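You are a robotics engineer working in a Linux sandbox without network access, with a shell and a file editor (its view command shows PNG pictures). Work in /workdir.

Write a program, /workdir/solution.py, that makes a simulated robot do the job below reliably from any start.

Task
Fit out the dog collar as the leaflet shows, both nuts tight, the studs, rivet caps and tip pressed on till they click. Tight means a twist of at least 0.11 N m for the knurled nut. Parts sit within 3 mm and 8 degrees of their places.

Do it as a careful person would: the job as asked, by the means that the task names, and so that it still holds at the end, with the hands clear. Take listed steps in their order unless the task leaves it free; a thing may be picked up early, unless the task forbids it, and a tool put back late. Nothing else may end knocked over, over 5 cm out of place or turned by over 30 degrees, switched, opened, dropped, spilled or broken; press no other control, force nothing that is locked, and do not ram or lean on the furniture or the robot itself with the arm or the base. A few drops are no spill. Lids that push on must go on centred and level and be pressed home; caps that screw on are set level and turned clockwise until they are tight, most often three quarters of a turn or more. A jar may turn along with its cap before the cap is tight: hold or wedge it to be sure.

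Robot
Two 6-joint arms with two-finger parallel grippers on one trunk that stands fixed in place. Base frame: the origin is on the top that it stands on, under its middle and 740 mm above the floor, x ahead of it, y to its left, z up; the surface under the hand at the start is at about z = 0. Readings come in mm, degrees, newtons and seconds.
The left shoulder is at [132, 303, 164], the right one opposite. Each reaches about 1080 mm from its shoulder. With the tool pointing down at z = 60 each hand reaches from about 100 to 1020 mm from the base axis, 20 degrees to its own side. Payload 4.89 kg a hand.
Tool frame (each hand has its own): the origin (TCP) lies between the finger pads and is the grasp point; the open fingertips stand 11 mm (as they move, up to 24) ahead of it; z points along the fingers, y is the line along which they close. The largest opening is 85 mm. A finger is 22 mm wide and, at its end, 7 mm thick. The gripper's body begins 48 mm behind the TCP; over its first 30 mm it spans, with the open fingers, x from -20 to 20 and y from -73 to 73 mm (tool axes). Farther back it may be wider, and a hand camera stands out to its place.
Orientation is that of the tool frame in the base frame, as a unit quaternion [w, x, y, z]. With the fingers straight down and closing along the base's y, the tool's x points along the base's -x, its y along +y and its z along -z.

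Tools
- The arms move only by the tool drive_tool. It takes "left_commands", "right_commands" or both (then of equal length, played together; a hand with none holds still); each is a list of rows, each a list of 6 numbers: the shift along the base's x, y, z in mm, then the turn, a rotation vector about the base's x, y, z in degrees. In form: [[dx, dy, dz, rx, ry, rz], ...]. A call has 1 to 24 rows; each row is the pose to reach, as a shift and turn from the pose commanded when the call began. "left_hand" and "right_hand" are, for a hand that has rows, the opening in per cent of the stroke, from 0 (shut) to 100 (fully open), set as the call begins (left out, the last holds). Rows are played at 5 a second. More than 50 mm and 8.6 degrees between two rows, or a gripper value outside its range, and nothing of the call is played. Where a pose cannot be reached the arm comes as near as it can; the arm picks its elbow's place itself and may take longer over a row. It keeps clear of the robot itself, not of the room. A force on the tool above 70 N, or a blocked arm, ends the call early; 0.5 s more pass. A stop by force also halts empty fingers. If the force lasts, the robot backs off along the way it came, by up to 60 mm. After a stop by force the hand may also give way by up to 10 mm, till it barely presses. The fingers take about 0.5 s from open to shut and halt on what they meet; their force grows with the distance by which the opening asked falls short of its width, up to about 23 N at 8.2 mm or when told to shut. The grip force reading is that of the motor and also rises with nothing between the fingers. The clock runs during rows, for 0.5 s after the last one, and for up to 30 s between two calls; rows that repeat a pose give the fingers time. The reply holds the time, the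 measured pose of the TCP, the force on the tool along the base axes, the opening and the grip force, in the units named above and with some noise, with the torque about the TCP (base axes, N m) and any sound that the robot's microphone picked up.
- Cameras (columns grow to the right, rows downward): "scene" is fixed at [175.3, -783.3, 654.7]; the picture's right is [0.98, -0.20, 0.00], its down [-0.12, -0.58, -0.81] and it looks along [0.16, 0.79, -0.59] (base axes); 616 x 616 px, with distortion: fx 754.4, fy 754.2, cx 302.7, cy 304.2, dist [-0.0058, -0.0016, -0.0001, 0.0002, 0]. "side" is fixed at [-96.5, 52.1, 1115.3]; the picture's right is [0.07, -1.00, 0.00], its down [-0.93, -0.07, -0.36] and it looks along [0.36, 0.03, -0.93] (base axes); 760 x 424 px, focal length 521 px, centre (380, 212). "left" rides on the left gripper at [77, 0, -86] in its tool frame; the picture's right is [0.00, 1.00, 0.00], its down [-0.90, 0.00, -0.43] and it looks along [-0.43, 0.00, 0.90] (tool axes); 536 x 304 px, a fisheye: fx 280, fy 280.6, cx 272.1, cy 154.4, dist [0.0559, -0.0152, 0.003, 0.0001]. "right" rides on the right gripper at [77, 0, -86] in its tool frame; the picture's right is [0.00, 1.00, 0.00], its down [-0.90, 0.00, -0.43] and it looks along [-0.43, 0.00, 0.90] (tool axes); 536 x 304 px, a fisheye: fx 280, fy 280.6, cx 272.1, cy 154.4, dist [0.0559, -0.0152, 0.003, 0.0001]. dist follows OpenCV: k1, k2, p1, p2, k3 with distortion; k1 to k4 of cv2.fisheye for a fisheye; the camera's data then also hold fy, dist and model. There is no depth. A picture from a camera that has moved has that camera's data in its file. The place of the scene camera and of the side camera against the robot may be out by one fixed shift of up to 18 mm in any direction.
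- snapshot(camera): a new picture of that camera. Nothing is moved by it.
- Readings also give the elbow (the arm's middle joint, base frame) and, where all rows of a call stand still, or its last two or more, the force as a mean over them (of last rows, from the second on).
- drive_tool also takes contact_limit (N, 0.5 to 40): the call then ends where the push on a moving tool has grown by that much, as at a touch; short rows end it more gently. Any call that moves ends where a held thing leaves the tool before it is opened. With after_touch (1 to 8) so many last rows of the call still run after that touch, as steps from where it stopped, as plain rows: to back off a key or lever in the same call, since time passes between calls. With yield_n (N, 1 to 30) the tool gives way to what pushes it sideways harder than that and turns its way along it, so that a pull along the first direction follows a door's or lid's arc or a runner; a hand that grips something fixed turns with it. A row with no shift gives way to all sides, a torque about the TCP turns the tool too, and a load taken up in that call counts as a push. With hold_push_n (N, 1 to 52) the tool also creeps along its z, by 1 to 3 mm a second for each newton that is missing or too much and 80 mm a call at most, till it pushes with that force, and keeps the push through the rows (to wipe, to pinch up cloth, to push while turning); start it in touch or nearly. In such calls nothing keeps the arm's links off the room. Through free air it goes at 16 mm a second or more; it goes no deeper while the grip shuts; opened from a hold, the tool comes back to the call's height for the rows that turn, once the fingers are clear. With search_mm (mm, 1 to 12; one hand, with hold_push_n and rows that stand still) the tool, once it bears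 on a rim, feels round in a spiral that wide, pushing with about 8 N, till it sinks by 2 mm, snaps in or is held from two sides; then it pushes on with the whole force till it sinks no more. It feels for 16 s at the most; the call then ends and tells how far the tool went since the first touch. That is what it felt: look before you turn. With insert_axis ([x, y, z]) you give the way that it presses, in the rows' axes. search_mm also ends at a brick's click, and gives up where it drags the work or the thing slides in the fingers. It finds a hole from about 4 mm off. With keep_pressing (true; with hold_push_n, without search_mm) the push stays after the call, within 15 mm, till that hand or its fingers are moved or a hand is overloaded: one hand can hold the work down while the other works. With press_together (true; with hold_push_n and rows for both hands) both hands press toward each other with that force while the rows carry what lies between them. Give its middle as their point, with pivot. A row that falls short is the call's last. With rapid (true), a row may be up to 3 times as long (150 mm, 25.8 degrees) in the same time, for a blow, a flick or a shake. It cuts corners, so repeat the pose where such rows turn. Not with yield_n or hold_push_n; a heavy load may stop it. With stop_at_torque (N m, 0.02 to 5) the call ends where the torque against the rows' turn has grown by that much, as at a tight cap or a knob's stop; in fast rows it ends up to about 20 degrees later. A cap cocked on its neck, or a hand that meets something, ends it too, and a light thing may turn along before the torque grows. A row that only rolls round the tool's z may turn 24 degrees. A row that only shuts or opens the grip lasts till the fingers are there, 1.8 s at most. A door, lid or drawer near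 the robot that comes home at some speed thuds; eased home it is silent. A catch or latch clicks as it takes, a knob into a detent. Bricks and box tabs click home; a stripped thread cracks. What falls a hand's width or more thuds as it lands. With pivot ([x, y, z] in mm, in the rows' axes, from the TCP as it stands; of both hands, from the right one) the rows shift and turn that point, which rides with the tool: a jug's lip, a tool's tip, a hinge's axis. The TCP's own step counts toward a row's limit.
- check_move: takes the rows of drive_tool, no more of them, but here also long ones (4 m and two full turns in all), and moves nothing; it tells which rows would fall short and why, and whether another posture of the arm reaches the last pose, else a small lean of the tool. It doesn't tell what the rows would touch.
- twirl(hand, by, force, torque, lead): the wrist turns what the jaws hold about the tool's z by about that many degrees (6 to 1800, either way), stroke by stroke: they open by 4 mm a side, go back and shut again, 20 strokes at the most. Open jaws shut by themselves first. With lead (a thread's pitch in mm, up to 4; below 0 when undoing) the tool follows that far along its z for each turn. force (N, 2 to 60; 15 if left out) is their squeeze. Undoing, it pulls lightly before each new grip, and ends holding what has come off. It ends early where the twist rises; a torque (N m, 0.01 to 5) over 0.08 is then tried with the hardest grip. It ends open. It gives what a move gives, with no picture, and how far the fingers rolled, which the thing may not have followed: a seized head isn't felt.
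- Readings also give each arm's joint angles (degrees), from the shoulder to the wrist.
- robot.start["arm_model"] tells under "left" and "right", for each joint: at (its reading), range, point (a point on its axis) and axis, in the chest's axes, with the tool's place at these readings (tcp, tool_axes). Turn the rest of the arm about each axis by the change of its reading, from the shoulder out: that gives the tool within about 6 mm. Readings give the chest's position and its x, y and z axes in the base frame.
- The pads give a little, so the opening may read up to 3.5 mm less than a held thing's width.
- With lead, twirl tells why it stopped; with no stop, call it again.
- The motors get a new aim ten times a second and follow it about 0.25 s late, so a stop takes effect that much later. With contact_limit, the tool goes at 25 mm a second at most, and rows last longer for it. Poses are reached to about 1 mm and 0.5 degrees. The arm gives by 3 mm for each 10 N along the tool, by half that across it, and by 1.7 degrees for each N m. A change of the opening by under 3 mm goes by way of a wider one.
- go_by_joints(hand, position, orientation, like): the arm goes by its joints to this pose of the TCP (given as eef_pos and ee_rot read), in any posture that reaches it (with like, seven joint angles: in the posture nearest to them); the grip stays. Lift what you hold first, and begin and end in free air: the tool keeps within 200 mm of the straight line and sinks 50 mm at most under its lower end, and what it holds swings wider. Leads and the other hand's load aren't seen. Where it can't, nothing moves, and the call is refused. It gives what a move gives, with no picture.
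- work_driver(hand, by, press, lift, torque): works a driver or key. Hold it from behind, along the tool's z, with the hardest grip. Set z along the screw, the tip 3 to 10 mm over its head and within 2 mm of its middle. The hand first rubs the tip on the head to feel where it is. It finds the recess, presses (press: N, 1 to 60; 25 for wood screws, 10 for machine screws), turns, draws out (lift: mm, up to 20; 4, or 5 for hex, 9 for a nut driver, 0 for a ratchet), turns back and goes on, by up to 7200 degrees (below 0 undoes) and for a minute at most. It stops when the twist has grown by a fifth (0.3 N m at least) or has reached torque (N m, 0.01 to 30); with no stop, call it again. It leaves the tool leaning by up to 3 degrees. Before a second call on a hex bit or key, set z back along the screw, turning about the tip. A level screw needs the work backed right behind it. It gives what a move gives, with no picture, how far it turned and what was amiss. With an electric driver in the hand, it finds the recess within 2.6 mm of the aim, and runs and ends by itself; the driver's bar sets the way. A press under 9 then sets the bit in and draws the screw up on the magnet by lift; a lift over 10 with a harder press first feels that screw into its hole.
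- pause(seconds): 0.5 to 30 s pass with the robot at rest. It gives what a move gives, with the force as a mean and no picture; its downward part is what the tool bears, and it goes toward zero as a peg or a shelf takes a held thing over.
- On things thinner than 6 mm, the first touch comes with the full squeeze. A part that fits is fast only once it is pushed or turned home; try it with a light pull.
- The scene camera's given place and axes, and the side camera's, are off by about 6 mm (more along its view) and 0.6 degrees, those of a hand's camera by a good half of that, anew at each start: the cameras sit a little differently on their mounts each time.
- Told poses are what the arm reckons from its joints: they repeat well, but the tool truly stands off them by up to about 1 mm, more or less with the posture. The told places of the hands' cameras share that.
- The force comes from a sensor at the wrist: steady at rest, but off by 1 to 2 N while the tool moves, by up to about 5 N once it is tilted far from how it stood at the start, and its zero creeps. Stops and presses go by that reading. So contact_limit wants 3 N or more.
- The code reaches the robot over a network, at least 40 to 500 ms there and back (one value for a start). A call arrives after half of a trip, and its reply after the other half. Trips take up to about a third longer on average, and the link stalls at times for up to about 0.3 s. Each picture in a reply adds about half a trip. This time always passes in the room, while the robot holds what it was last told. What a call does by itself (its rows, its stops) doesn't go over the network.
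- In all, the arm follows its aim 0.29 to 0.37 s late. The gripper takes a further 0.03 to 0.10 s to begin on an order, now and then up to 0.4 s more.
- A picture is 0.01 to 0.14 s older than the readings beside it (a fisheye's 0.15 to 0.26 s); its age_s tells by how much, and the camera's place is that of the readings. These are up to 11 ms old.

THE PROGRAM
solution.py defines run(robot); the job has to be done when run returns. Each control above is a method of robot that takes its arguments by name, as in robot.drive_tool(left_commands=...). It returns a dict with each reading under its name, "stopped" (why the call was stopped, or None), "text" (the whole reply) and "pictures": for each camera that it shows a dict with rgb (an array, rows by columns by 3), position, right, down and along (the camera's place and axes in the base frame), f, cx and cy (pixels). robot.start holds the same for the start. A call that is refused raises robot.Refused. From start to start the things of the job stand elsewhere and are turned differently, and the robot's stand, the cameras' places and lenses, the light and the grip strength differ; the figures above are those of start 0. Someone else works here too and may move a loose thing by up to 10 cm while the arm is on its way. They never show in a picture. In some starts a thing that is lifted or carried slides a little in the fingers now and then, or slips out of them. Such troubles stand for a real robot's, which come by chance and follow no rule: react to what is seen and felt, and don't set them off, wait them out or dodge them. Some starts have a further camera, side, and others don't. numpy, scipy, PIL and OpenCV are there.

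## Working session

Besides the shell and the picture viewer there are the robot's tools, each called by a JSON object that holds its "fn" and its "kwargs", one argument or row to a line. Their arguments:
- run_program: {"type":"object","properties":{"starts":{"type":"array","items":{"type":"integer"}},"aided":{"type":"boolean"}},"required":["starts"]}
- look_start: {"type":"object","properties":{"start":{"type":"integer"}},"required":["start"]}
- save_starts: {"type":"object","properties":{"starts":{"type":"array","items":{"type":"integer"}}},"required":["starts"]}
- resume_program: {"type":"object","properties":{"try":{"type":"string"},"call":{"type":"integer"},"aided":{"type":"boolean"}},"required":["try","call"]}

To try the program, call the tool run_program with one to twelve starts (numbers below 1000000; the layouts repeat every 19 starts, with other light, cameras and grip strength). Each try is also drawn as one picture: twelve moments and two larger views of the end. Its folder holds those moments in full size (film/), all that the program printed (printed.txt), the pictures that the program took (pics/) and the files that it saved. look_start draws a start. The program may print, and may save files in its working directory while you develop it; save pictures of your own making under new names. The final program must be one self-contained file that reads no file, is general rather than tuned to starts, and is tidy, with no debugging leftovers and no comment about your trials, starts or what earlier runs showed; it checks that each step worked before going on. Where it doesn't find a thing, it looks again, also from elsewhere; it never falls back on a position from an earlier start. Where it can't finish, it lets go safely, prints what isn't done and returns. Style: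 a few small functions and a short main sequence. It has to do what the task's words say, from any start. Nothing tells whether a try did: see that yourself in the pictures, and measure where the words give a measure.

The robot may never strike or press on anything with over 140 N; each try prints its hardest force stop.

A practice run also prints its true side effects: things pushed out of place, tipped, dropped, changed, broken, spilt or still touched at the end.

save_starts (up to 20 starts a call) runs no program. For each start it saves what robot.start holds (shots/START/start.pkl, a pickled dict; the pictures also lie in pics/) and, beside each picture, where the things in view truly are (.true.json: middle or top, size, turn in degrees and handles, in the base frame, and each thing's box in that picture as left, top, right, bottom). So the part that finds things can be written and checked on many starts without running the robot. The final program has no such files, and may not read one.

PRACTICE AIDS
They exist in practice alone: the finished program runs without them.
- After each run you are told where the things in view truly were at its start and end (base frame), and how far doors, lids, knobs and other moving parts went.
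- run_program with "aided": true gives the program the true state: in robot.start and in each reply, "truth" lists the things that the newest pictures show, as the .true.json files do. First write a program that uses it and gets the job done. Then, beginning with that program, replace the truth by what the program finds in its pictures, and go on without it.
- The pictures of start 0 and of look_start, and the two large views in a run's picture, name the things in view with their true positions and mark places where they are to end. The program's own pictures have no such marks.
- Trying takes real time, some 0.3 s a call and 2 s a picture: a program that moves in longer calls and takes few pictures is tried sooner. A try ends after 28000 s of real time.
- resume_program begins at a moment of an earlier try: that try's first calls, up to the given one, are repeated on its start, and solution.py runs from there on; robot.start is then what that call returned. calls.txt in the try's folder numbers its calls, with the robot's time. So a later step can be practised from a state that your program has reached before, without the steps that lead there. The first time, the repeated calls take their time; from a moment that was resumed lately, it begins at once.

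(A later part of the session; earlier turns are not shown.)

```bash
cd /workdir && cat vision.py
```

```text
from dataclasses import dataclass

import cv2
import numpy as np
from scipy import fft
from scipy.spatial.transform import Rotation

HIGH = 340.0


def frame(yaw, pitch=0.0):
    return Rotation.from_euler("ZY", [yaw, pitch], degrees=True).as_matrix()


def nearest(angle, other, period=360):
    """The angle, changed by whole periods to lie nearest to the other one."""
    return other + (angle - other + period / 2) % period - period / 2


def circle(radius, x=0.0, y=0.0):
    angles = np.linspace(0, 2 * np.pi, 24, endpoint=False)
    return np.c_[x + radius * np.cos(angles), y + radius * np.sin(angles)]


def oblong(x0, x1, half, corner=0.0):
    return np.vstack([circle(corner, x, y) for x in (x0 + corner, x1 - corner) for y in (corner - half, half - corner)])


def mirrored(*points):
    return np.vstack([points, np.multiply(points, (1, -1))])


def prism(outline, *heights):
    return np.vstack([np.c_[outline, np.full(len(outline), z)] for z in heights])


def turned(*profile):
    return np.vstack([prism(circle(radius), z) for radius, z in profile])


STRAP = [prism(oblong(-284.5, 289.5, 40), 0, 12),
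         prism(mirrored((-213, 17), (250, 17), (267.5, 3)), 12, 17),
         prism(oblong(-264, -212.5, 22, 8), 12, 17),
         prism(oblong(-218.7, -147.3, 15), 17, 21.5),
         prism(oblong(-140.7, -134.3, 13), 17, 21.5),
         *[prism(circle(2.7, u, v), 12, 16.5) for u in (-211.5, -80, 30, 140, 210) for v in (-20.5, 20.5)],
         *[prism(circle(1.9, u), 17) for u in (185, 203, 221)],
         *[prism(circle(1.6, u), 17, 22) for u in (-95, -63, -31, 91, 123, 155, 250)],
         *[prism(circle(1.6, u), 17, 25) for u in (-2, 62)],
         *[prism(circle(2, u), 21.5, 32) for u in (-205, -161)]]


CAMERA_PLACE = np.array([76.7, 0, -85.3])
CAMERA_AXES = Rotation.from_euler("YZ", [-25.5, 90], degrees=True).as_matrix()


def finger_length(width):
    """How far the fingertips stand ahead of the TCP at this opening."""
    return np.sqrt(57 ** 2 - (width / 2 - 6) ** 2) - 32.8


def place(points, pose):
    return points @ frame(*pose[3:5]).T + pose[:3]


def hull(points):
    return cv2.convexHull(points.astype(np.float32), returnPoints=False)[:, 0]


def outline(solids, eye):
    """Points and tangents along the edges of convex solids as seen from the eye; later solids hide earlier ones."""
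    def flat(points):
        return (points - eye)[:, :2] / (eye[2] - points[:, 2:])

    points, tangents = np.zeros((0, 3)), np.zeros((0, 3))
    for solid in solids:
        corners = solid[hull(flat(solid))]
        sides = np.roll(corners, -1, 0) - corners
        lengths = np.linalg.norm(sides, axis=1)
        rim = flat(corners)
        along, offsets = np.roll(rim, -1, 0) - rim, flat(points)[:, None] - rim
        shown = (along[:, 0] * offsets[..., 1] < along[:, 1] * offsets[..., 0]).any(1)
        ends = np.cumsum(lengths)
        marks = np.arange(0.3, ends[-1], np.sqrt(ends[-1]) / 6)
        side = np.searchsorted(ends, marks)
        unit = sides[side] / lengths[side, None]
        points = np.vstack([points[shown], corners[side] + unit * (marks - ends[side] + lengths[side])[:, None]])
        tangents = np.vstack([tangents[shown], unit])
    return points, tangents


class View:
    """A hand camera's picture with its fisheye geometry; mount corrects the camera's told place and axes."""

    def __init__(self, picture, mount, width):
        self.rgb, self.mount = picture["rgb"], mount
        self.told_eye = np.array(picture["position"], float)
        self.told_axes = Rotation.from_matrix(np.c_[picture["right"], picture["down"], picture["along"]]).as_matrix()
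        self.focal = np.array([picture["f"], picture["fy"]])
        self.middle = np.array([picture["cx"], picture["cy"]])
        self.lens = np.r_[np.array(picture["dist"])[3::-1], 1]
        self.materials = materials(self.rgb)
        self.free = np.ones(self.rgb.shape[:2], np.uint8)
        self.tool_axes = self.told_axes @ CAMERA_AXES.T
        self.tcp = self.told_eye - self.tool_axes @ CAMERA_PLACE
        for side in (1, -1):
            finger = [(x, side * (width / 2 + y), finger_length(width) - back)
                      for x in (-12, 12) for y, back in ((0, 0), (8, 0), (18, 30), (0, 36), (45, 42), (55, 70), (0, 70))]
            self.hide(np.array(finger) @ self.tool_axes.T + self.tcp)

    def hide(self, solid):
        pixels = self.project(solid)
        cv2.fillConvexPoly(self.free, np.int32(pixels[hull(pixels)]), 0)

    @property
    def eye(self):
        return self.told_eye + self.told_axes @ self.mount[:3]

    @property
    def focus(self):
        """Where the camera's axis meets the table."""
        return self.eye - self.told_axes[:, 2] * self.eye[2] / self.told_axes[2, 2]

    def project(self, points, mount=None):
        mount = self.mount if mount is None else mount
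        local = ((points - self.told_eye) @ self.told_axes - mount[:3]) @ Rotation.from_rotvec(mount[3:], degrees=True).as_matrix()
        off_axis = np.hypot(local[..., 0], local[..., 1]) + 1e-9
        angle = np.arctan2(off_axis, local[..., 2])
        scale = angle * np.polyval(self.lens, np.minimum(angle, 1.5) ** 2) / off_axis
        return local[..., :2] * scale[..., None] * self.focal + self.middle

    def sample(self, image, pixels):
        return cv2.remap(image, pixels.astype(np.float32), None, cv2.INTER_CUBIC)

    def edges(self, solids, pose, reach):
        """For the solids' visible outline: its points, the nearest edge in the picture, normals and weights."""
        points, tangents = outline(solids, (self.eye - pose[:3]) @ frame(*pose[3:5]))
        pixels = self.project(place(points, pose))
        along = self.project(place(points + 0.1 * tangents, pose)) - pixels
        along /= np.linalg.norm(along, axis=1, keepdims=True)
        normals = along[:, ::-1] * (1, -1)
        shown = self.sample(self.free, pixels[:, None] + normals[:, None] * [[-3], [3]]).min(1) > 0
        across = np.arange(-reach - 1.5, reach + 1.6, 0.5)
        lines = pixels[:, None] + normals[:, None] * across[:, None]
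        profiles = sum(self.sample(self.rgb.astype(np.float32), lines + k * along[:, None]) for k in (-1, 0, 1)) / 3
        steps = profiles[:, 4:] - profiles[:, :-4]
        slope = np.linalg.norm(steps - 0.5 * steps.mean(2, keepdims=True), axis=2)
        peaks = (slope[:, 1:-1] >= slope[:, :-2]) & (slope[:, 1:-1] > slope[:, 2:])
        best = np.argmax(np.sqrt(slope[:, 1:-1]) * peaks * np.exp(-0.5 * (across[3:-3] / reach) ** 2), axis=1)
        before, top, after = (slope[np.arange(len(best)), best + k] for k in range(3))
        offsets = across[best + 3] + 0.25 * np.clip((after - before) / (2 * top - before - after + 1e-6), -1, 1)
        weights = peaks.any(1) * top ** 2 / (top ** 2 + 30 + 0.5 * profiles.mean((1, 2)))
        return points[shown], (pixels + normals * offsets[:, None])[shown], normals[shown], weights[shown]


def align(views, solids, pose, spread, reaches=(3, 2, 1.5), mount_spread=(0,) * 6):
    """Fit a pose (x, y, z, yaw, pitch), and the camera mount if it may vary, to the edges in the views.

    Returns the pose and the share of the outline that lies on clear edges."""
    spread = np.r_[spread, mount_spread]
    free = np.flatnonzero(spread)
    first = np.r_[pose, views[0].mount]
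    values = first.copy()
    for reach in reaches:
        found = [view.edges(solids, values[:5], reach) for view in views]

        def misses(trial):
            return np.concatenate([((view.project(place(points, trial), trial[5:]) - pixels) * normals).sum(1)
                                   for view, (points, pixels, normals, _) in zip(views, found)])

        miss, clear = misses(values), np.concatenate([edges[3] for edges in found])
        slopes = np.array([(misses(values + 0.01 * np.eye(11)[k]) - miss) / 0.01 for k in free]).T
        step = np.zeros(len(free))
        for softness in reach * np.array([2, 1, 0.5, 0.3, 0.3, 0.3]):
            weighted = slopes.T * clear / (1 + ((miss + slopes @ step) / softness) ** 2) ** 2
            step = np.linalg.solve(weighted @ slopes + np.diag(spread[free] ** -2.0),
                                   (first - values)[free] / spread[free] ** 2 - weighted @ miss)
        values[free] += step
        views[0].mount[:] = values[5:]
    return values[:5], np.sum(clear * (np.abs(miss + slopes @ step) < 0.9)) / max(len(clear), 20)


@dataclass(eq=False)
class Kind:
    """A kind of part. Its origin is the middle of its underside (of the tip: under its dome), x runs along it."""
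    name: str
    face: list            # outlines seen from above, holes included
    level: float          # their height over the origin
    solids: list          # convex solids whose edges show close up
    colour: str
    width: float = 0.0    # between the fingers
    period: float = 0.0   # turn after which it looks the same; 0 if round
    rests: tuple = (0.0,)  # heights at which its origin may lie
    lean: float = 0.0     # its pitch as it lies loose
    snaps: bool = False
    least: float = 0.4    # lowest score that a sighting of it may have
    grip: tuple = (0.0, 0.0, 2.0)  # where the fingertips go

    @property
    def radius(self):
        return np.linalg.norm(self.face[0], axis=1).max()


def flat_kind(name, face, level, colour, **more):
    return Kind(name, face, level, [prism(outline, level) for outline in face], colour, **more)


def stone(colour):
    dome = turned(*[(6.1 * np.cos(a), 7.8 + 5.0 * np.sin(a)) for a in np.linspace(0, 1.5, 6)])
    return Kind(colour + " stud", [circle(6.1)], 9.5, [turned((7.3, 0), (7.3, 7.4)), dome], colour, 14.6, snaps=True)


def d_shape(radius, back):
    arc = [(-4.5 + radius * np.sin(a), radius * np.cos(a)) for a in np.radians(np.arange(0, 91, 18))]
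    return mirrored((back, radius), *arc)


TIP_FACE = mirrored((-14, 19), (1.7, 19), (20.2, 4), (21.6, 0.5))
JIG = Kind("strap", [mirrored((-264, 17), (250, 17), (267.5, 3)), oblong(-218.7, -147.3, 15)], 15, STRAP, "leather", period=360)
BUCKLE = flat_kind("buckle", [oblong(-19.3, 19.3, 21.8, 4), *[oblong(-15, 15, 8.2) + (0, y) for y in (-9.3, 9.3)]], 2.5, "wire",
                   width=44, period=180, rests=(13, 0), least=0.25, grip=(0, 0, -1.8))
RING = flat_kind("lead ring", [d_shape(21.8, -17.3), d_shape(17.6, -13.1)], 2.5, "wire",
                 width=44, period=360, rests=(13, 0), least=0.25, grip=(-6, 0, -3))
TAB = flat_kind("cover tab", [oblong(-48, 48, 15.5, 6), circle(3, -22), circle(3, 22)], 5, "leather",
                width=31, period=180, rests=(13, 0), grip=(0, 0, -1))
PLATE = flat_kind("name plate", [oblong(-42, 42, 12, 7), circle(2.8, -32), circle(2.8, 32)], 3, "bright",
                  width=24, period=180, rests=(13, 0), grip=(0, 0, -0.8))
NUT = Kind("knurled nut", [circle(9)], 8, [turned((9, 0), (9, 8), (5.7, 9.3)), turned((9, 8))], "brass", 18)
CAP = Kind("rivet cap", [circle(6)], 7, [turned((5.9, 0), (5.9, 7.2), (4.2, 9.1)), turned((5.9, 7.2))], "brass", 12, snaps=True)
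CONE = Kind("cone stud", [circle(7)], 8, [turned((7, 0), (7, 7.3)), turned((7, 7.3), (1, 18))], "steel", 14, snaps=True, least=0.2)
RED, TEAL = stone("red"), stone("teal")
TIP = Kind("strap tip", [TIP_FACE], 2.7, [prism(TIP_FACE, 0, 2.7), prism(TIP_FACE, 2.7), turned((5.2, 2.7), (5.2, 5.6))],
           "brass", width=38, period=360, rests=(4,), lean=11, snaps=True, grip=(-5, 0, -1.5))


PARTS = [BUCKLE, RING, TAB, PLATE, NUT, CAP, CONE, RED, TEAL, TIP]


def ramp(value, zero, one):
    return np.clip((value - zero) / (one - zero), 0, 1)


def standing_out(image, size):
    """By how much things narrower than this many pixels rise over their surroundings."""
    return cv2.morphologyEx(cv2.GaussianBlur(image, (0, 0), 0.7), cv2.MORPH_TOPHAT, np.ones((size, size)))


def materials(rgb):
    """How much each pixel looks like the table and like each material, from 0 to 1."""
    light = np.log(cv2.GaussianBlur(rgb.astype(np.float32), (0, 0), 0.6) + 4)
    warm, cool = light[..., 0] - light[..., 1], light[..., 2] - light[..., 1]
    green = (warm < -0.08) & (cool < -0.08)
    if green.sum() > 1000:
        warm, cool = warm - np.median(warm[green]) - 0.22, cool - np.median(cool[green]) - 0.25
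    teal = ramp(warm, -0.35, -0.7) * ramp(cool, -0.3, -0.15)
    return {"table": ramp(warm, -0.02, -0.1) * (1 - teal), "teal": teal, "red": ramp(warm, 0.4, 0.9),
            "brass": ramp(warm - cool, 0.3, 0.6) * ramp(warm, -0.1, 0) * ramp(warm, 0.6, 0.4),
            "wire": ramp(standing_out(-cool, 15), 0.1, 0.4),
            "bright": ramp(standing_out(light.min(2), 61), 0.3, 0.7) * ramp(np.hypot(warm, cool), 0.4, 0.25),
            "leather": ramp(warm, 0.2, 0.38),
            "steel": ramp(np.hypot(warm, cool), 0.3, 0.12)}


def edge_field(rgb):
    """Direction of the edges as a doubled angle, with a length near 1 where an edge is clear."""
    light = np.log(cv2.GaussianBlur(rgb.astype(np.float32), (0, 0), 0.8) + 25)
    light -= 0.5 * light.mean(2, keepdims=True)
    dx, dy = cv2.Sobel(light, -1, 1, 0) / 8, cv2.Sobel(light, -1, 0, 1) / 8
    return np.array([dx * dx - dy * dy, 2 * dx * dy]).sum(3) / ((dx * dx + dy * dy).sum(2) + 0.02 ** 2)


def stencil(kind, yaw, scale):
    """The kind's face, the band round it and its edge field, as drawn in a plan."""
    half = int((kind.radius + 8) / scale)
    fine = np.zeros((8 * half + 4,) * 2, np.uint8)
    shapes = [outline[hull(outline)] @ frame(yaw)[:2, :2].T for outline in kind.face]
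    cv2.fillPoly(fine, [np.int32(16 * (4 * shape / scale + 4 * half + 1.5)) for shape in shapes], 255, shift=4)
    away = cv2.distanceTransform(255 - fine, cv2.DIST_L2, 3) * scale / 4
    face, band = (cv2.resize(np.float32(part), None, fx=0.25, fy=0.25, interpolation=cv2.INTER_AREA)
                  for part in (fine > 0, (away > 3) & (away < 7)))
    dx, dy = cv2.Sobel(face, -1, 1, 0), cv2.Sobel(face, -1, 0, 1)
    strength = (dx * dx + dy * dy).sum()
    return np.array([face / face.sum(), band / band.sum(), (dx * dx - dy * dy) / strength, 2 * dx * dy / strength])


def evidence(view, kind, grid):
    """Plans of what speaks for the kind, in the order of its stencil."""
    pixels = view.project(grid)
    shown = cv2.erode(view.sample(view.free, pixels), np.ones((5, 5)))
    inner = view.sample(view.materials[kind.colour], pixels)
    outer = 1 - inner if kind.period or grid[0, 0, 2] > kind.level else view.sample(view.materials["table"], pixels)
    return np.array([inner, outer, *edge_field(view.sample(view.rgb, pixels))]) * shown


def sightings(views, middles, reach, kind, rest, count=4, yaws=None):
    """Each view's likeliest (score, pose) pairs for a part of this kind that rests at this height near a middle."""
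    level = rest + kind.level
    scale = max((views[0].eye[2] - level) / 280, kind.radius / 70)
    size = fft.next_fast_len(int(2 * (reach + kind.radius + 8) / scale), True)
    offsets = (np.indices((size, size)).T - size / 2) * scale
    grids = [np.dstack([middle[:2] + offsets, np.full((size, size), level)]) for middle in middles]
    spectra = fft.rfft2(np.float32([evidence(view, kind, grid) for view, grid in zip(views, grids)]))
    best, best_yaw = np.zeros((2, len(views), size, size), np.float32)
    for yaw in yaws or np.arange(0, kind.period or 1, np.degrees(2.5 * scale / kind.radius)):
        pattern = stencil(kind, yaw, scale)
        products = spectra * fft.rfft2(pattern, (size, size)).conj()
        products[:, 2] += products[:, 3]
        inner, outer, match = fft.irfft2(products[:, :3], (size, size)).swapaxes(0, 1)
        score = (np.maximum(match, 0) + 0.2) * (inner + 0.2) * outer / 1.44
        best_yaw[score > best] = yaw
        best = np.maximum(best, score)
    half, found = len(pattern[0]) // 2, []
    for scores, turns, grid in zip(best[:, :-2 * half, :-2 * half], best_yaw, grids):
        places = grid[half:-half, half:-half, :2]
        for _ in range(count):
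            peak = np.unravel_index(scores.argmax(), scores.shape)
            found.append((scores[peak], np.r_[places[peak], rest, turns[peak], kind.lean]))
            scores[np.linalg.norm(places - places[peak], axis=2) < 14] = 0
    return sorted(found, key=lambda sighting: -sighting[0])
```

```bash
cd /workdir && cat motion.py debug.py
```

```text
class Mishap(Exception):
    """A step did not go as planned."""


def attitude(yaw, pitch=0.0):
    """Tool axes with the fingers down, pitched about their closing line, then turned about z."""
    return frame(yaw, 180 + pitch)


def raised(pose, z):
    return np.r_[pose[:2], max(pose[2], z), pose[3:]]


class Hand:
    """One arm. A pose is (x, y, z, yaw, pitch), with the yaw counted through whole turns."""

    def __init__(self, robot, side):
        self.robot, self.side = robot, side
        self.sign = 1 if side == "left" else -1
        self.base = np.array(robot.start["arm_model"][side]["point"][0][:2])
        self.mount, self.clicked = np.zeros(6), False
        self.read(robot.start)
        self.aim, self.aim_axes = self.pose, self.axes

    def read(self, reply):
        self.axes = Rotation.from_quat(np.roll(reply[self.side + "_ee_rot"], -1)).as_matrix()
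        joints = reply[self.side + "_joint angles"]
        yaw = nearest(np.degrees(np.arctan2(-self.axes[0, 1], self.axes[1, 1])), self.sign * (joints[6] - joints[0]))
        pitch = np.degrees(np.arctan2(self.axes[2, 0], -self.axes[2, 2]))
        self.pose = np.r_[reply[self.side + "_eef_pos"], yaw, pitch]
        self.width = reply[self.side + "_width"]
        self.clicked = self.clicked or "heard: snap" in reply.get("text", "")
        return reply

    def steps(self, way, mm, degrees):
        poses, last = [], self.aim
        for pose in np.array(way, float):
            change = pose - last
            count = np.ceil(max(np.linalg.norm(change[:3]) / mm, np.hypot(*change[3:]) / degrees) - 1e-6)
            poses += list(np.linspace(last, pose, int(count) + 1)[1:])
            last = pose
        return poses + [last]

    def rows(self, poses):
        rows = []
        for pose in poses:
            turn = Rotation.from_matrix(attitude(*pose[3:]) @ self.aim_axes.T).as_rotvec(degrees=True)
            if turn[2] * (pose[3] - self.aim[3]) < -90 ** 2:
                turn *= 1 - 360 / np.linalg.norm(turn)
            rows.append(np.round([*(pose[:3] - self.aim[:3]), *turn], 4).tolist())
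        return {self.side + "_commands": rows}

    def glide(self, way, width=None, mm=45, degrees=7.2, **options):
        """Drive through these poses in straight lines; returns why it was stopped, if it was."""
        poses = self.steps(way, mm, degrees)
        if width is not None:
            options[self.side + "_hand"] = min(100.0, width / 0.85)
        for first in range(0, len(poses), 24):
            part = poses[first:first + 24]
            reply = self.read(self.robot.drive_tool(**self.rows(part), **options))
            self.aim, self.aim_axes = part[-1], attitude(*part[-1][3:])
            if reply["stopped"] or "out of reach" in reply["text"]:
                break
        miss = np.r_[(self.pose - self.aim)[:3], 0, 0]
        self.aim = self.aim + miss * np.where(np.abs(miss) > 1.2, 1, 0.3)
        if np.abs(self.axes - self.aim_axes).max() > np.radians(1):
            self.aim, self.aim_axes = np.r_[self.aim[:3], self.pose[3:]], self.axes
        if "left the tool" in reply["text"]:
            raise Mishap("the part slipped out of the fingers")
        return reply["stopped"]

    def grip(self, width):
        self.glide([self.aim], width)

    def reaches(self, way):
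        return "every row is in reach" in self.robot.check_move(**self.rows(self.steps(way, 1000, 60)))["text"]

    def look(self):
        return View(self.robot.snapshot(camera=self.side)["pictures"][self.side], self.mount, self.width)

    def park(self):
        """Turn the arm about its base to the back, drawn in and high."""
        self.glide([raised(self.aim, HIGH)])
        x, y = self.aim[:2] - self.base
        bearings = np.linspace(np.degrees(np.arctan2(y, x)), -128 * self.sign, 7)
        radii, heights = (np.interp(range(7), [0, 3], ends) for ends in ([np.hypot(x, y), 220], [self.aim[2], 540]))
        yaws = np.linspace(self.aim[3], -90 * self.sign, 7)
        self.glide([[*(self.base + radius * frame(bearing)[:2, 0]), z, yaw, 0]
                    for bearing, radius, z, yaw in zip(bearings, radii, heights, yaws)])


import pickle as _pk, time as _tm, traceback as _tb
def note(*a):
    def f(x):
        if isinstance(x, (np.ndarray, list, tuple)) and len(x) and isinstance(np.ravel(x)[0], (float, np.floating)): return np.round(np.array(x, float), 2).tolist()
        return round(float(x), 2) if isinstance(x, (float, np.floating)) else x
    print(*map(f, a), file=open('log.txt', 'a'))
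class _Rec:
    def __init__(s, robot):
        s.robot = robot; s.start = robot.start; s.Refused = robot.Refused; s.n = 0; s.pics = 0; s.truth = None
        s.f = open('rec.pkl', 'wb'); s.keep('start', {}, robot.start)
    def keep(s, name, kw, r):
        r = dict(r); r['pictures'] = {k: {**p, 'rgb': cv2.imencode('.png', p['rgb'])[1]} for k, p in (r.get('pictures') or {}).items()}
        _pk.dump((name, kw, r), s.f); s.f.flush()
    def __getattr__(s, name):
        def call(**kw):
            r = getattr(s.robot, name)(**kw); s.n += 1; s.keep(name, kw, r)
            if r.get('truth'): s.truth = r['truth']
            side = 'left' if any(k.startswith('left') for k in kw) or 'left' in kw.values() else 'right'
            if name == 'snapshot': s.pics += 1; note(f'  #{s.n} picture {s.pics - 1}'); return r
            extra = ' / '.join(l for l in r['text'].split('\n') if l.strip() and not l.startswith(('clock', 'left_', 'right_', 'chest', 'left joints', 'right joints', 'head pan')))
            if name == 'check_move': s.why = extra; return r
            j = r[side + '_joint angles']; rows = kw.get(side + '_commands', [])
            note(f'  #{s.n} {r["clock"]} {name if name != "drive_tool" else len(rows)} {side[0]}', r[side + '_eef_pos'], round((j[6] - j[0]) * (1 if side == 'left' else -1)), 'F', r[side + '_force'], 'Mz', r[side + '_moment'][2], 'w', r[side + '_width'], r[side + '_grasp_force'], extra[:130])
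            return r
        return call
_run = run
def run(robot):
    global REC
    REC = _Rec(robot); t = _tm.time()
    try: _run(REC)
    except Exception: note(_tb.format_exc()); print(_tb.format_exc()[-600:])
    print('real', round(_tm.time() - t), 'from', _tm.strftime('%H:%M:%S', _tm.gmtime(t)))
def true(p):
    T = REC.truth or []
    if not T: return ''
    t = min(T, key=lambda t: np.hypot(*(np.array(t['centre'][:2]) - p[:2])) + 3 * (t['name'] in ('collar strap', 'cover tab', 'name plate')))
    return f"TRUE {t['name']} {t['centre']} yaw {t['yaw']} tilt {t['tilt']} {t['foot_top_z']}" if np.hypot(*(np.array(t['centre'][:2]) - p[:2])) < 20 else 'TRUE none'
```

```bash
cd /workdir && cat job.py
```

```text
STEPS = [(BUCKLE, -239, 17), (RING, -129, 17), (TAB, -183, 21.5), (NUT, -205, 32), (NUT, -161, 32),
         (PLATE, 30, 17), (CAP, -2, 20), (CAP, 62, 20), (TEAL, -95, 17), (CONE, -63, 17), (RED, -31, 17),
         (RED, 91, 17), (CONE, 123, 17), (TEAL, 155, 17), (TIP, 250, 17)]
LOOKOUTS = np.array([(390, 330, 250, 0, 5), (390, 100, 250, 0, 5), (390, -150, 250, 0, 5), (390, -400, 250, 0, 5),
                     (330, -520, 250, 0, 45), (330, -310, 250, 0, 45), (320, -110, 250, 0, 42),
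                     (320, 100, 250, 0, 42), (320, 300, 250, 0, 42)], float)
CARRY = 72.0
YAWS = (-115, 145)
MARGIN = 9.0
THREAD = 0.8
TIGHT = 0.12


def apart(pose, other):
    return np.hypot(pose[0] - other[0], pose[1] - other[1])


def backed(pose, distance):
    """The tool pose drawn back along the fingers."""
    return np.r_[pose[:3] - distance * attitude(*pose[3:])[:, 2], pose[3:]]


def lift(z):
    return np.array([0, 0, z, 0, 0])


def spin(degrees):
    return np.array([0, 0, 0, degrees, 0])


@dataclass
class Lead:
    """A place where a part was seen."""
    score: float
    kind: Kind
    pose: np.ndarray


@dataclass
class Hold:
    """How a part sits in the hand."""
    kind: Kind
    offset: np.ndarray  # its origin in the tool frame
    turn: float         # its yaw less the tool's
    level: float        # the tool's pitch at which it is level

    def tool_pose(self, origin, yaw, lean=0.0):
        pitch = self.level + lean * np.cos(np.radians(self.turn))
        return np.r_[origin[:3] - attitude(yaw, pitch) @ self.offset, yaw, pitch]


class Bench:
    """The hand at work and what it holds, the strap with what is fitted to it, and what was seen on the table."""

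    def __init__(self, hand):
        self.hand, self.hold = hand, None
        self.strap, self.model = np.array([390.0, 0, 0, -90, 0]), list(STRAP)
        self.views, self.leads, self.lost = [], [], None

    def route(self, pose):
        """A way over the table in front of the jig that keeps away from the leaflet and the robot's columns."""
        start, end = raised(self.hand.aim, CARRY), raised(pose, CARRY)
        beside = max(min(start[1], end[1]) - self.hand.base[1], 0)
        near = max(240, self.hand.base[0] + np.sqrt(max(265 ** 2 - beside ** 2, 0)))
        far = max(near, self.strap[0] - 60 * (abs(start[1] - end[1]) > 100))
        lane = [np.r_[np.clip(p[0], near, far), p[1:]] for p in (start, end)]
        return [start, *(lane if apart(start, end) > 60 else []), end, pose]

    def go(self, pose, width=None):
        stopped = self.hand.glide(self.route(pose), width)
        if stopped or np.linalg.norm((self.hand.pose - pose)[:3]) > 8:
            raise Mishap(stopped or "the arm fell short")

    def look_from(self, pose, width=None):
        self.go(pose, width)
        return self.hand.look()

    def let_go(self):
        hold, self.hold = self.hold, None
        self.hand.grip(max(self.hand.width, hold.kind.width) + MARGIN)

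    def along(self, pose):
        """The place in the strap's own frame."""
        return (pose[:3] - self.strap[:3]) @ frame(self.strap[3])

    def spot(self, u, z, strap=None):
        strap = self.strap if strap is None else strap
        return np.r_[place(np.array([u, 0, z]), strap), strap[3], 0]

    def strap_in(self, view, kind, part):
        """The strap's pose in a close view that also shows this part."""
        view.hide(place(np.vstack(kind.solids), part))
        strap, share = align([view], self.model, self.strap, [1.5, 1.5, 1, 0.2, 0.1])
        note("STRAP", share, (strap - self.strap))  # dev
        return strap if share > 0.4 else self.strap


def find_strap(bench):
    """Find the strap from high up; returns the picture that shows it."""
    for y in (20, -200, 220):
        view = bench.look_from(np.array([390, y, HIGH, 0, 10]), 85)
        fits = [align([view], STRAP, pose, [20, 20, 0, 3, 0], (6, 4, 3, 2))
                for _, pose in sightings([view], [view.focus], 350, JIG, 0)]
        pose, share = max(fits, key=lambda fit: fit[1])
        if share > 0.56:
            bench.strap = np.r_[pose[:3], nearest(pose[3], 0), 0]
            return view
    raise Mishap("the strap was not found")


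def calibrate(bench, far):
    """Fit the strap's place and the camera's mount to far views and to near views from three sides."""
    near = [bench.look_from(np.r_[bench.spot(-150, CARRY)[:3], yaw, 0]) for yaw in (0, -90, 90)]
    for views, reaches in ((far + near[:1], (6, 4, 3)), (far + near, (16, 12, 9, 7, 5, 3, 2, 1.5, 1.5))):
        bench.strap, share = align(views, STRAP, bench.strap, [8, 8, 0, 1, 0], reaches, [4, 4, 6, 0.4, 0.4, 0.4])
    note("CALIB", bench.strap, share, bench.hand.mount)  # dev
    if share < 0.6:
        raise Mishap("the camera could not be calibrated on the strap")


def identify(views, middles, reach, kinds, rests=None):
    """Leads for parts of these kinds; of several at one place only the best is kept."""
    leads = []
    for kind in kinds:
        for rest in rests or kind.rests[:1]:
            found = sightings(views, middles, reach, kind, rest)
            for score, pose in found:
                again = [other for other, where in found if apart(pose, where) < 5][1:] or [0.5 * score]
                leads.append(Lead(0.7 * score + 0.3 * again[0] if len(views) > 1 else score, kind, pose))
    kept = []
    for lead in sorted(leads, key=lambda lead: -lead.score):
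        if all(apart(lead.pose, other.pose) > max(lead.kind.radius, other.kind.radius, 12) * 0.8 for other in kept):
            kept.append(lead)
    return [lead for lead in kept if lead.score > lead.kind.least * (0.7 if reach > 100 else 1)]


def lookalikes(kind):
    return [other for other in PARTS if abs(other.radius - kind.radius) < 5]


def note_leads(bench, leads):
    """Remember the leads that lie on the free table, those among the other job's things last."""
    for lead in leads:
        u, v, _ = bench.along(lead.pose)
        if lead.pose[0] < bench.strap[0] + 230 and (abs(u) > 315 or abs(v) > 40):
            lead.score *= 0.5 if u < -430 else 1
            bench.leads = [old for old in bench.leads if apart(old.pose, lead.pose) > 8] + [lead]


def survey(bench):
    far = [find_strap(bench)]
    bench.views = [bench.look_from(pose) for pose in LOOKOUTS]
    calibrate(bench, far + bench.views[:4])
    note_leads(bench, identify(bench.views, [view.focus for view in bench.views], 270, PARTS))
    for lead in [l for l in bench.leads if l.score > l.kind.least]: note("LEAD", lead.kind.name, lead.score, lead.pose, true(lead.pose))  # dev


def look_again(bench, kind, lookout):
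    view = bench.look_from(lookout, 85)
    leads = identify([view], [view.focus], 300, lookalikes(kind), kind.rests)
    note_leads(bench, [lead for lead in leads if lead.kind is kind])


def leads_for(bench, kind):
    """Yield places to try for a part of this kind, best first, looking round again when they run out."""
    def remembered():
        while leads := [lead for lead in bench.leads if lead.kind is kind]:
            best = max(leads, key=lambda lead: lead.score)
            bench.leads = [lead for lead in bench.leads if lead is not best]
            yield best.pose

    yield from remembered()
    here = bench.hand.aim if bench.lost is None else bench.lost
    for lookout in sorted(LOOKOUTS, key=lambda pose: apart(here, pose - [4 * pose[4], 0, 0, 0, 0])):
        look_again(bench, kind, lookout)
        yield from remembered()


def locate(view, kind, guess):
    """The part's exact pose if the close view shows it near the guess."""
    for lead in identify([view], [guess], 12, lookalikes(kind), [guess[2]]):
        if lead.kind is kind:
            pose, share = align([view], kind.solids, lead.pose, [2, 2, 0, 4 * bool(kind.period), 0])
            note("LOCATE", kind.name, lead.score, share, pose, true(pose))  # dev
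            if kind.colour == "wire" or share > 0.3:
                return lead.pose if kind.colour == "wire" else pose
    raise Mishap(f"no {kind.name} is there")


def grasp_pose(kind, pose, yaw, tilt, width):
    """The tool pose that grips the part: with tilted fingers near their lower corner, crosswise beside its rest."""
    pitch = tilt + pose[4] * np.cos(np.radians(pose[3] - yaw))
    axes = attitude(yaw, pitch)
    shift = 11 - min(11, 1 + 1.3 / np.tan(np.radians(tilt + 1e-3)))
    tips = place(np.array(kind.grip, float), pose) + shift * axes[:, 0]
    if width != kind.width:
        tips += frame(yaw) @ (15, 0, 0.3)
    tips[2] = max(tips[2], (0.9 if tilt else 0.3) + 11 * abs(axes[2, 0]))
    return np.r_[tips - finger_length(width) * axes[:, 2], yaw, pitch]


def crowding(view, kind, pose):
    """A function that tells what share of the room that the fingers need at a tool pose is not bare table."""
    taken = np.where(view.free, 1 - view.materials["table"], 0.3).astype(np.float32)
    own = view.project(place(np.vstack(kind.solids) * (1.25, 1.25, 1.1), pose))
    cv2.fillConvexPoly(taken, np.int32(own[hull(own)]), 0)

    def share(grasp, width):
        x, y = np.meshgrid(np.linspace(-14, 14, 15), np.linspace(2, MARGIN / 2 + 11, 10) + width / 2)
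        tips = np.dstack([np.r_[x, x], np.r_[y, -y], np.full((20, 15), finger_length(width))])
        points = (tips @ attitude(*grasp[3:]).T + grasp[:3]) * (1, 1, 0) + (0, 0, 5)
        return np.mean(view.sample(taken, view.project(points)) > 0.5)
    return share


def grips(kind, pose):
    """The tool yaws at which the part can be gripped, each with the width between the fingers."""
    if not kind.period:
        return [(yaw, kind.width) for yaw in range(-105, YAWS[1], 15)]
    pairs = [(pose[3] + turn, kind.width) for turn in range(-540, 361, 180)]
    if kind is BUCKLE:
        pairs += [(yaw + 90, np.ptp(kind.face[0][:, 0])) for yaw, _ in pairs]
    return [(yaw, width) for yaw, width in pairs if YAWS[0] <= yaw <= YAWS[1]]


def plan_grasp(bench, kind, pose, view=None):
    """The cheapest (tool pose, width, tilt) that the arm reaches and that leaves room for the fingers."""
    hand, options = bench.hand, []
    room = crowding(view, kind, pose) if view and not kind.period else lambda *_: 0
    behind = pose[0] > bench.strap[0]
    for yaw, width in grips(kind, pose):
        for tilt in (0,) if behind else (0, 15, 25, 35, 45):
            grasp = grasp_pose(kind, pose, yaw, tilt, width)
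            if apart(backed(grasp, 260), hand.base) > 225:
                cost = 300 * room(grasp, width) + tilt + 50 * (width != kind.width) + abs(yaw) * (0.1 if behind else 0.02)
                options.append((cost, grasp, width, tilt))
    for _, grasp, width, tilt in sorted(options, key=lambda option: option[0]):
        if hand.reaches(bench.route(backed(grasp, 95)) + [grasp]):
            note("PLAN", grasp, width, tilt, "cost", _)  # dev
            return grasp, width, tilt
    raise Mishap(f"the {kind.name} is out of reach")


def pick(bench, kind, guess):
    """Take up the part near the guess; tells whether it can be seated in that grip."""
    hand = bench.hand
    hand.grip(kind.width + MARGIN)
    grasp, width, tilt = plan_grasp(bench, kind, guess)
    view = bench.look_from(backed(grasp, 95))
    pose = locate(view, kind, guess)
    grasp, width, tilt = plan_grasp(bench, kind, pose, view)
    bench.go(backed(grasp, 95), width + MARGIN)
    hand.glide([backed(grasp, 28)], mm=20)
    pose = locate(hand.look(), kind, pose)
    yaw = nearest(pose[3], grasp[3], 90) if kind.period else grasp[3]
    grasp = grasp_pose(kind, pose, yaw, tilt, width)
    hand.glide([backed(grasp, 24), backed(grasp, 4), grasp], mm=4, contact_limit=5)
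    if hand.pose[2] > grasp[2] + 2:
        hand.glide([backed(grasp, 40)])
        raise Mishap("the fingers met something")
    hand.grip(0)
    offset = (pose[:3] - hand.pose[:3]) @ hand.axes * (1, 0, 1)
    bench.hold = Hold(kind, offset, nearest(pose[3] - yaw, 0) if kind.period else 0, tilt)
    if not -3.5 < hand.width - width < 1.5 or hand.glide([hand.aim + lift(15)], mm=5, contact_limit=8):
        bench.let_go()
        raise Mishap(f"the {kind.name} was missed")
    return width == kind.width and (not tilt or kind.snaps and not kind.period)


def free_place(bench, kind):
    """A bare piece of table in front of the strap, with room for the part and the fingers, near the hand."""
    x, y = np.meshgrid(np.arange(90.0, bench.strap[0], 2), np.arange(-300.0, 330, 2))
    grid = np.dstack([x, y, np.full_like(x, 3)])
    votes = sum(view.sample(view.free * (view.materials["table"] - 0.4), view.project(grid)) for view in bench.views)
    room = 2 * cv2.distanceTransform(np.pad(np.uint8(votes > 0), 1), cv2.DIST_L2, 5)[1:-1, 1:-1]
    room *= (x > 160) & (np.hypot(x - 60, np.abs(y) - 420) > 280)
    needed = max(kind.radius + 10, kind.width / 2 + 24)
    worth = np.minimum(room, needed) - 0.02 * np.hypot(x - bench.hand.aim[0], y - bench.hand.aim[1])
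    note("ROOM", room.ravel()[worth.argmax()], needed)  # dev
    return grid.reshape(-1, 3)[worth.argmax()]


def put_down(bench):
    """Set the held part on the table and remember where."""
    hand, hold, kind = bench.hand, bench.hold, bench.hold.kind
    origin = np.r_[free_place(bench, kind)[:2], kind.rests[-1]]
    pose = hold.tool_pose(origin, 0, kind.lean)
    bench.go(pose + lift(20))
    hand.glide([pose + lift(-2)], mm=1.5, contact_limit=3)
    if hand.pose[2] > pose[2] + 4:
        hand.glide([pose + lift(-2)], mm=1, contact_limit=3)
    bench.let_go()
    bench.leads.append(Lead(2, kind, np.r_[origin, hold.turn, kind.lean]))


def fetch(bench, kind):
    """Find a part of this kind and take it up in a grip that suits its seat."""
    if bench.hold:
        put_down(bench)
    for _, guess in zip(range(10), leads_for(bench, kind)):
        try:
            if pick(bench, kind, guess):
                return
        except Mishap as mishap:
            note("PICK FAILED", mishap)  # dev
            if bench.hold:
                raise
            bench.lost = guess
        else:
            put_down(bench)
    raise Mishap(f"no {kind.name} could be taken up")


def held_pose(view, hold, yaw):
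    """Where the picture shows the held part, unless it has slid too far in the fingers."""
    kind, loose = hold.kind, bool(hold.kind.period)
    due = np.r_[view.tcp + view.tool_axes @ hold.offset, yaw + hold.turn, 0]
    fits = [align([view], kind.solids, due + np.r_[shift * view.tool_axes[:, 0], 0, 0], [1.5, 1.5, 0, loose, 3 * loose])
            for shift in (0, 2.5, -2.5, 5)]
    pose, share = max(fits, key=lambda fit: fit[1] - 0.05 * apart(fit[0], due))
    note("HELD", kind.name, "fit", share, (pose - due)[:3] @ view.tool_axes, pose[4], [f[1] for f in fits], due, true(due))  # dev
    if share < 0.3 or apart(pose, due) > 1.8 or abs(pose[4]) > 4:
        raise Mishap(f"the {kind.name} has slid in the fingers")
    return (pose + due) / 2


def aim_at_seat(bench, u, z):
    """Carry the part over its seat; returns the tool pose that seats it, from one picture of both."""
    hold, kind = bench.hold, bench.hold.kind
    yaw = nearest(bench.strap[3] - hold.turn, 0) if kind.period else YAWS[1] - 10 if kind is NUT else 90
    view = bench.look_from(hold.tool_pose(bench.spot(u, 42), yaw))
    part = held_pose(view, hold, yaw)
    return np.r_[view.tcp + (bench.spot(u, z, bench.strap_in(view, kind, part)) - part)[:3], yaw, hold.level]


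def lower(hand, pose, depth, force):
    """Go down to this depth under the pose or till the part bears; returns how high over the pose that is."""
    hand.glide([pose + lift(-depth)], mm=1.3, contact_limit=force)
    note("LOWERED", force, hand.pose - pose, hand.clicked)  # dev
    return hand.pose[2] - pose[2]


def regrip(hand, pose):
    hand.grip(NUT.width + 8)
    hand.glide([np.r_[hand.aim[:3], pose[3:]], pose], degrees=23)
    hand.grip(0)


def wring(hand, pose):
    """Twist the nut slowly, and on while the fingers slip; tells whether the twist got high enough."""
    regrip(hand, pose)
    reached = hand.glide([hand.aim - spin(120)], degrees=6, stop_at_torque=TIGHT)
    note("WRING", bool(reached), hand.pose[3] - pose[3], true(hand.pose))  # dev
    hand.glide([hand.aim - spin(50)], degrees=6)
    return reached


def tighten(hand):
    """Turn the nut down stroke by stroke till it is tight."""
    top = hand.aim
    for stroke in range(12):
        pose = top + lift(-THREAD * min(stroke * 250 / 360, 6))
        if stroke:
            regrip(hand, pose)
        stopped = hand.glide([hand.aim - spin(250)], degrees=23, stop_at_torque=0.13)
        note("STROKE", stroke, bool(stopped), true(hand.pose))  # dev
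        if (stopped or stroke >= 8) and wring(hand, pose) and wring(hand, pose):
            return
    raise Mishap("the nut does not get tight")


def press_on_top(hand, kind, seat):
    """Press the part home with the shut fingers."""
    pose = np.r_[seat[:3], hand.aim[3], 0] + lift(np.vstack(kind.solids)[:, 2].max() + finger_length(0))
    hand.glide([hand.aim + lift(22), pose + lift(12)], mm=10)
    hand.grip(0)
    height = lower(hand, pose, 10, 22)
    hand.glide([pose + lift(12)], mm=6)
    if not hand.clicked and abs(height) > 3:
        raise Mishap(f"the {kind.name} does not click")


def seat(bench, u, z):
    """Set the held part on its seat, make it fast and let go."""
    hand, kind = bench.hand, bench.hold.kind
    pose = aim_at_seat(bench, u, z)
    hand.clicked = False
    hand.glide([np.r_[pose[:2], hand.aim[2], pose[3:]], pose + lift(min(12, 40 - z))], mm=4)
    if lower(hand, pose, 1.5, 4) > 3 and lower(hand, pose, 1.5, 4) > 3 and kind.colour != "wire":
        hand.glide([hand.aim], hold_push_n=14 if kind is TIP else 8, search_mm=2.5)
        note("SEARCHED", hand.pose - pose, hand.clicked)  # dev
    if hand.pose[2] > pose[2] + 3.5 and not hand.clicked:
        raise Mishap(f"the {kind.name} does not go on")
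    if kind.snaps and not hand.clicked:
        lower(hand, pose, 5, 11)
    if kind is NUT:
        tighten(hand)
    bench.let_go()
    if kind.snaps and not hand.clicked:
        press_on_top(hand, kind, bench.spot(u, z))


def inspect(bench, kind, u, z):
    """Check in a picture that a part which is not fastened lies in its place; add the part to the strap's model."""
    bench.hand.glide([bench.hand.aim + lift(10)], mm=5)
    view = bench.look_from(backed(bench.hand.aim, 40))
    due = bench.spot(u, z - 6 * THREAD * (kind is NUT))
    score, seen = sightings([view], [due], 8, kind, due[2], 1, list(due[3] + np.arange(-12, 13, 2)) if kind.period else None)[0]
    pose, share = align([view], kind.solids, due, [1.5, 1.5, 0, 2 * bool(kind.period), 0], (4, 3, 2, 1.5))
    strap = bench.strap_in(view, kind, pose)
    note("SEATED", kind.name, score, (seen - bench.spot(u, z, strap))[[0, 1, 3]], share, (pose - bench.spot(u, z, strap))[[0, 1, 3]], due, true(due))  # dev
    if not kind.snaps and kind is not NUT and (share < 0.4 or apart(pose, bench.spot(u, z, strap)) > 2.5):
        bench.leads.append(Lead(2, kind, seen))
        raise Mishap(f"the {kind.name} is not in its place")
    bench.model += [place(solid, np.r_[bench.along(pose), pose[3] - bench.strap[3], 0]) for solid in kind.solids]


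def fit(bench, kind, u, z):
    """Fetch a part, seat it and check it, with further attempts where that goes wrong."""
    for attempts_left in range(5, -1, -1):
        try:
            note("=====", kind.name, u)  # dev
            fetch(bench, kind)
            seat(bench, u, z)
            return inspect(bench, kind, u, z)
        except Mishap as mishap:
            note("MISHAP", mishap); print(kind.name, mishap)  # dev
            if bench.hold and bench.hand.width < 3:
                bench.hold, bench.lost = None, bench.hand.pose
                REC.robot.snapshot(camera="scene"); bench.hand.look(); note("DROPPED", bench.lost, [(t['centre'], t['tilt']) for t in REC.truth or [] if t['name'].split()[-1] == kind.name.split()[-1]])  # dev
            if not attempts_left:
                raise


def run(robot):
    bench, todo = Bench(Hand(robot, "right")), list(STEPS)
    try:
        Hand(robot, "left").park()
        bench.hand.glide([raised(bench.hand.aim, HIGH)])
        survey(bench)
        while todo:
            fit(bench, *todo[0])
            del todo[0]
    except (Mishap, robot.Refused) as trouble:
        print(f"Stopped: {trouble}. Not fitted:", ", ".join(kind.name for kind, *_ in todo))
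    if bench.hold:
        put_down(bench)
    bench.go(np.array([330, 0, 250, 0, 0.0]))
```

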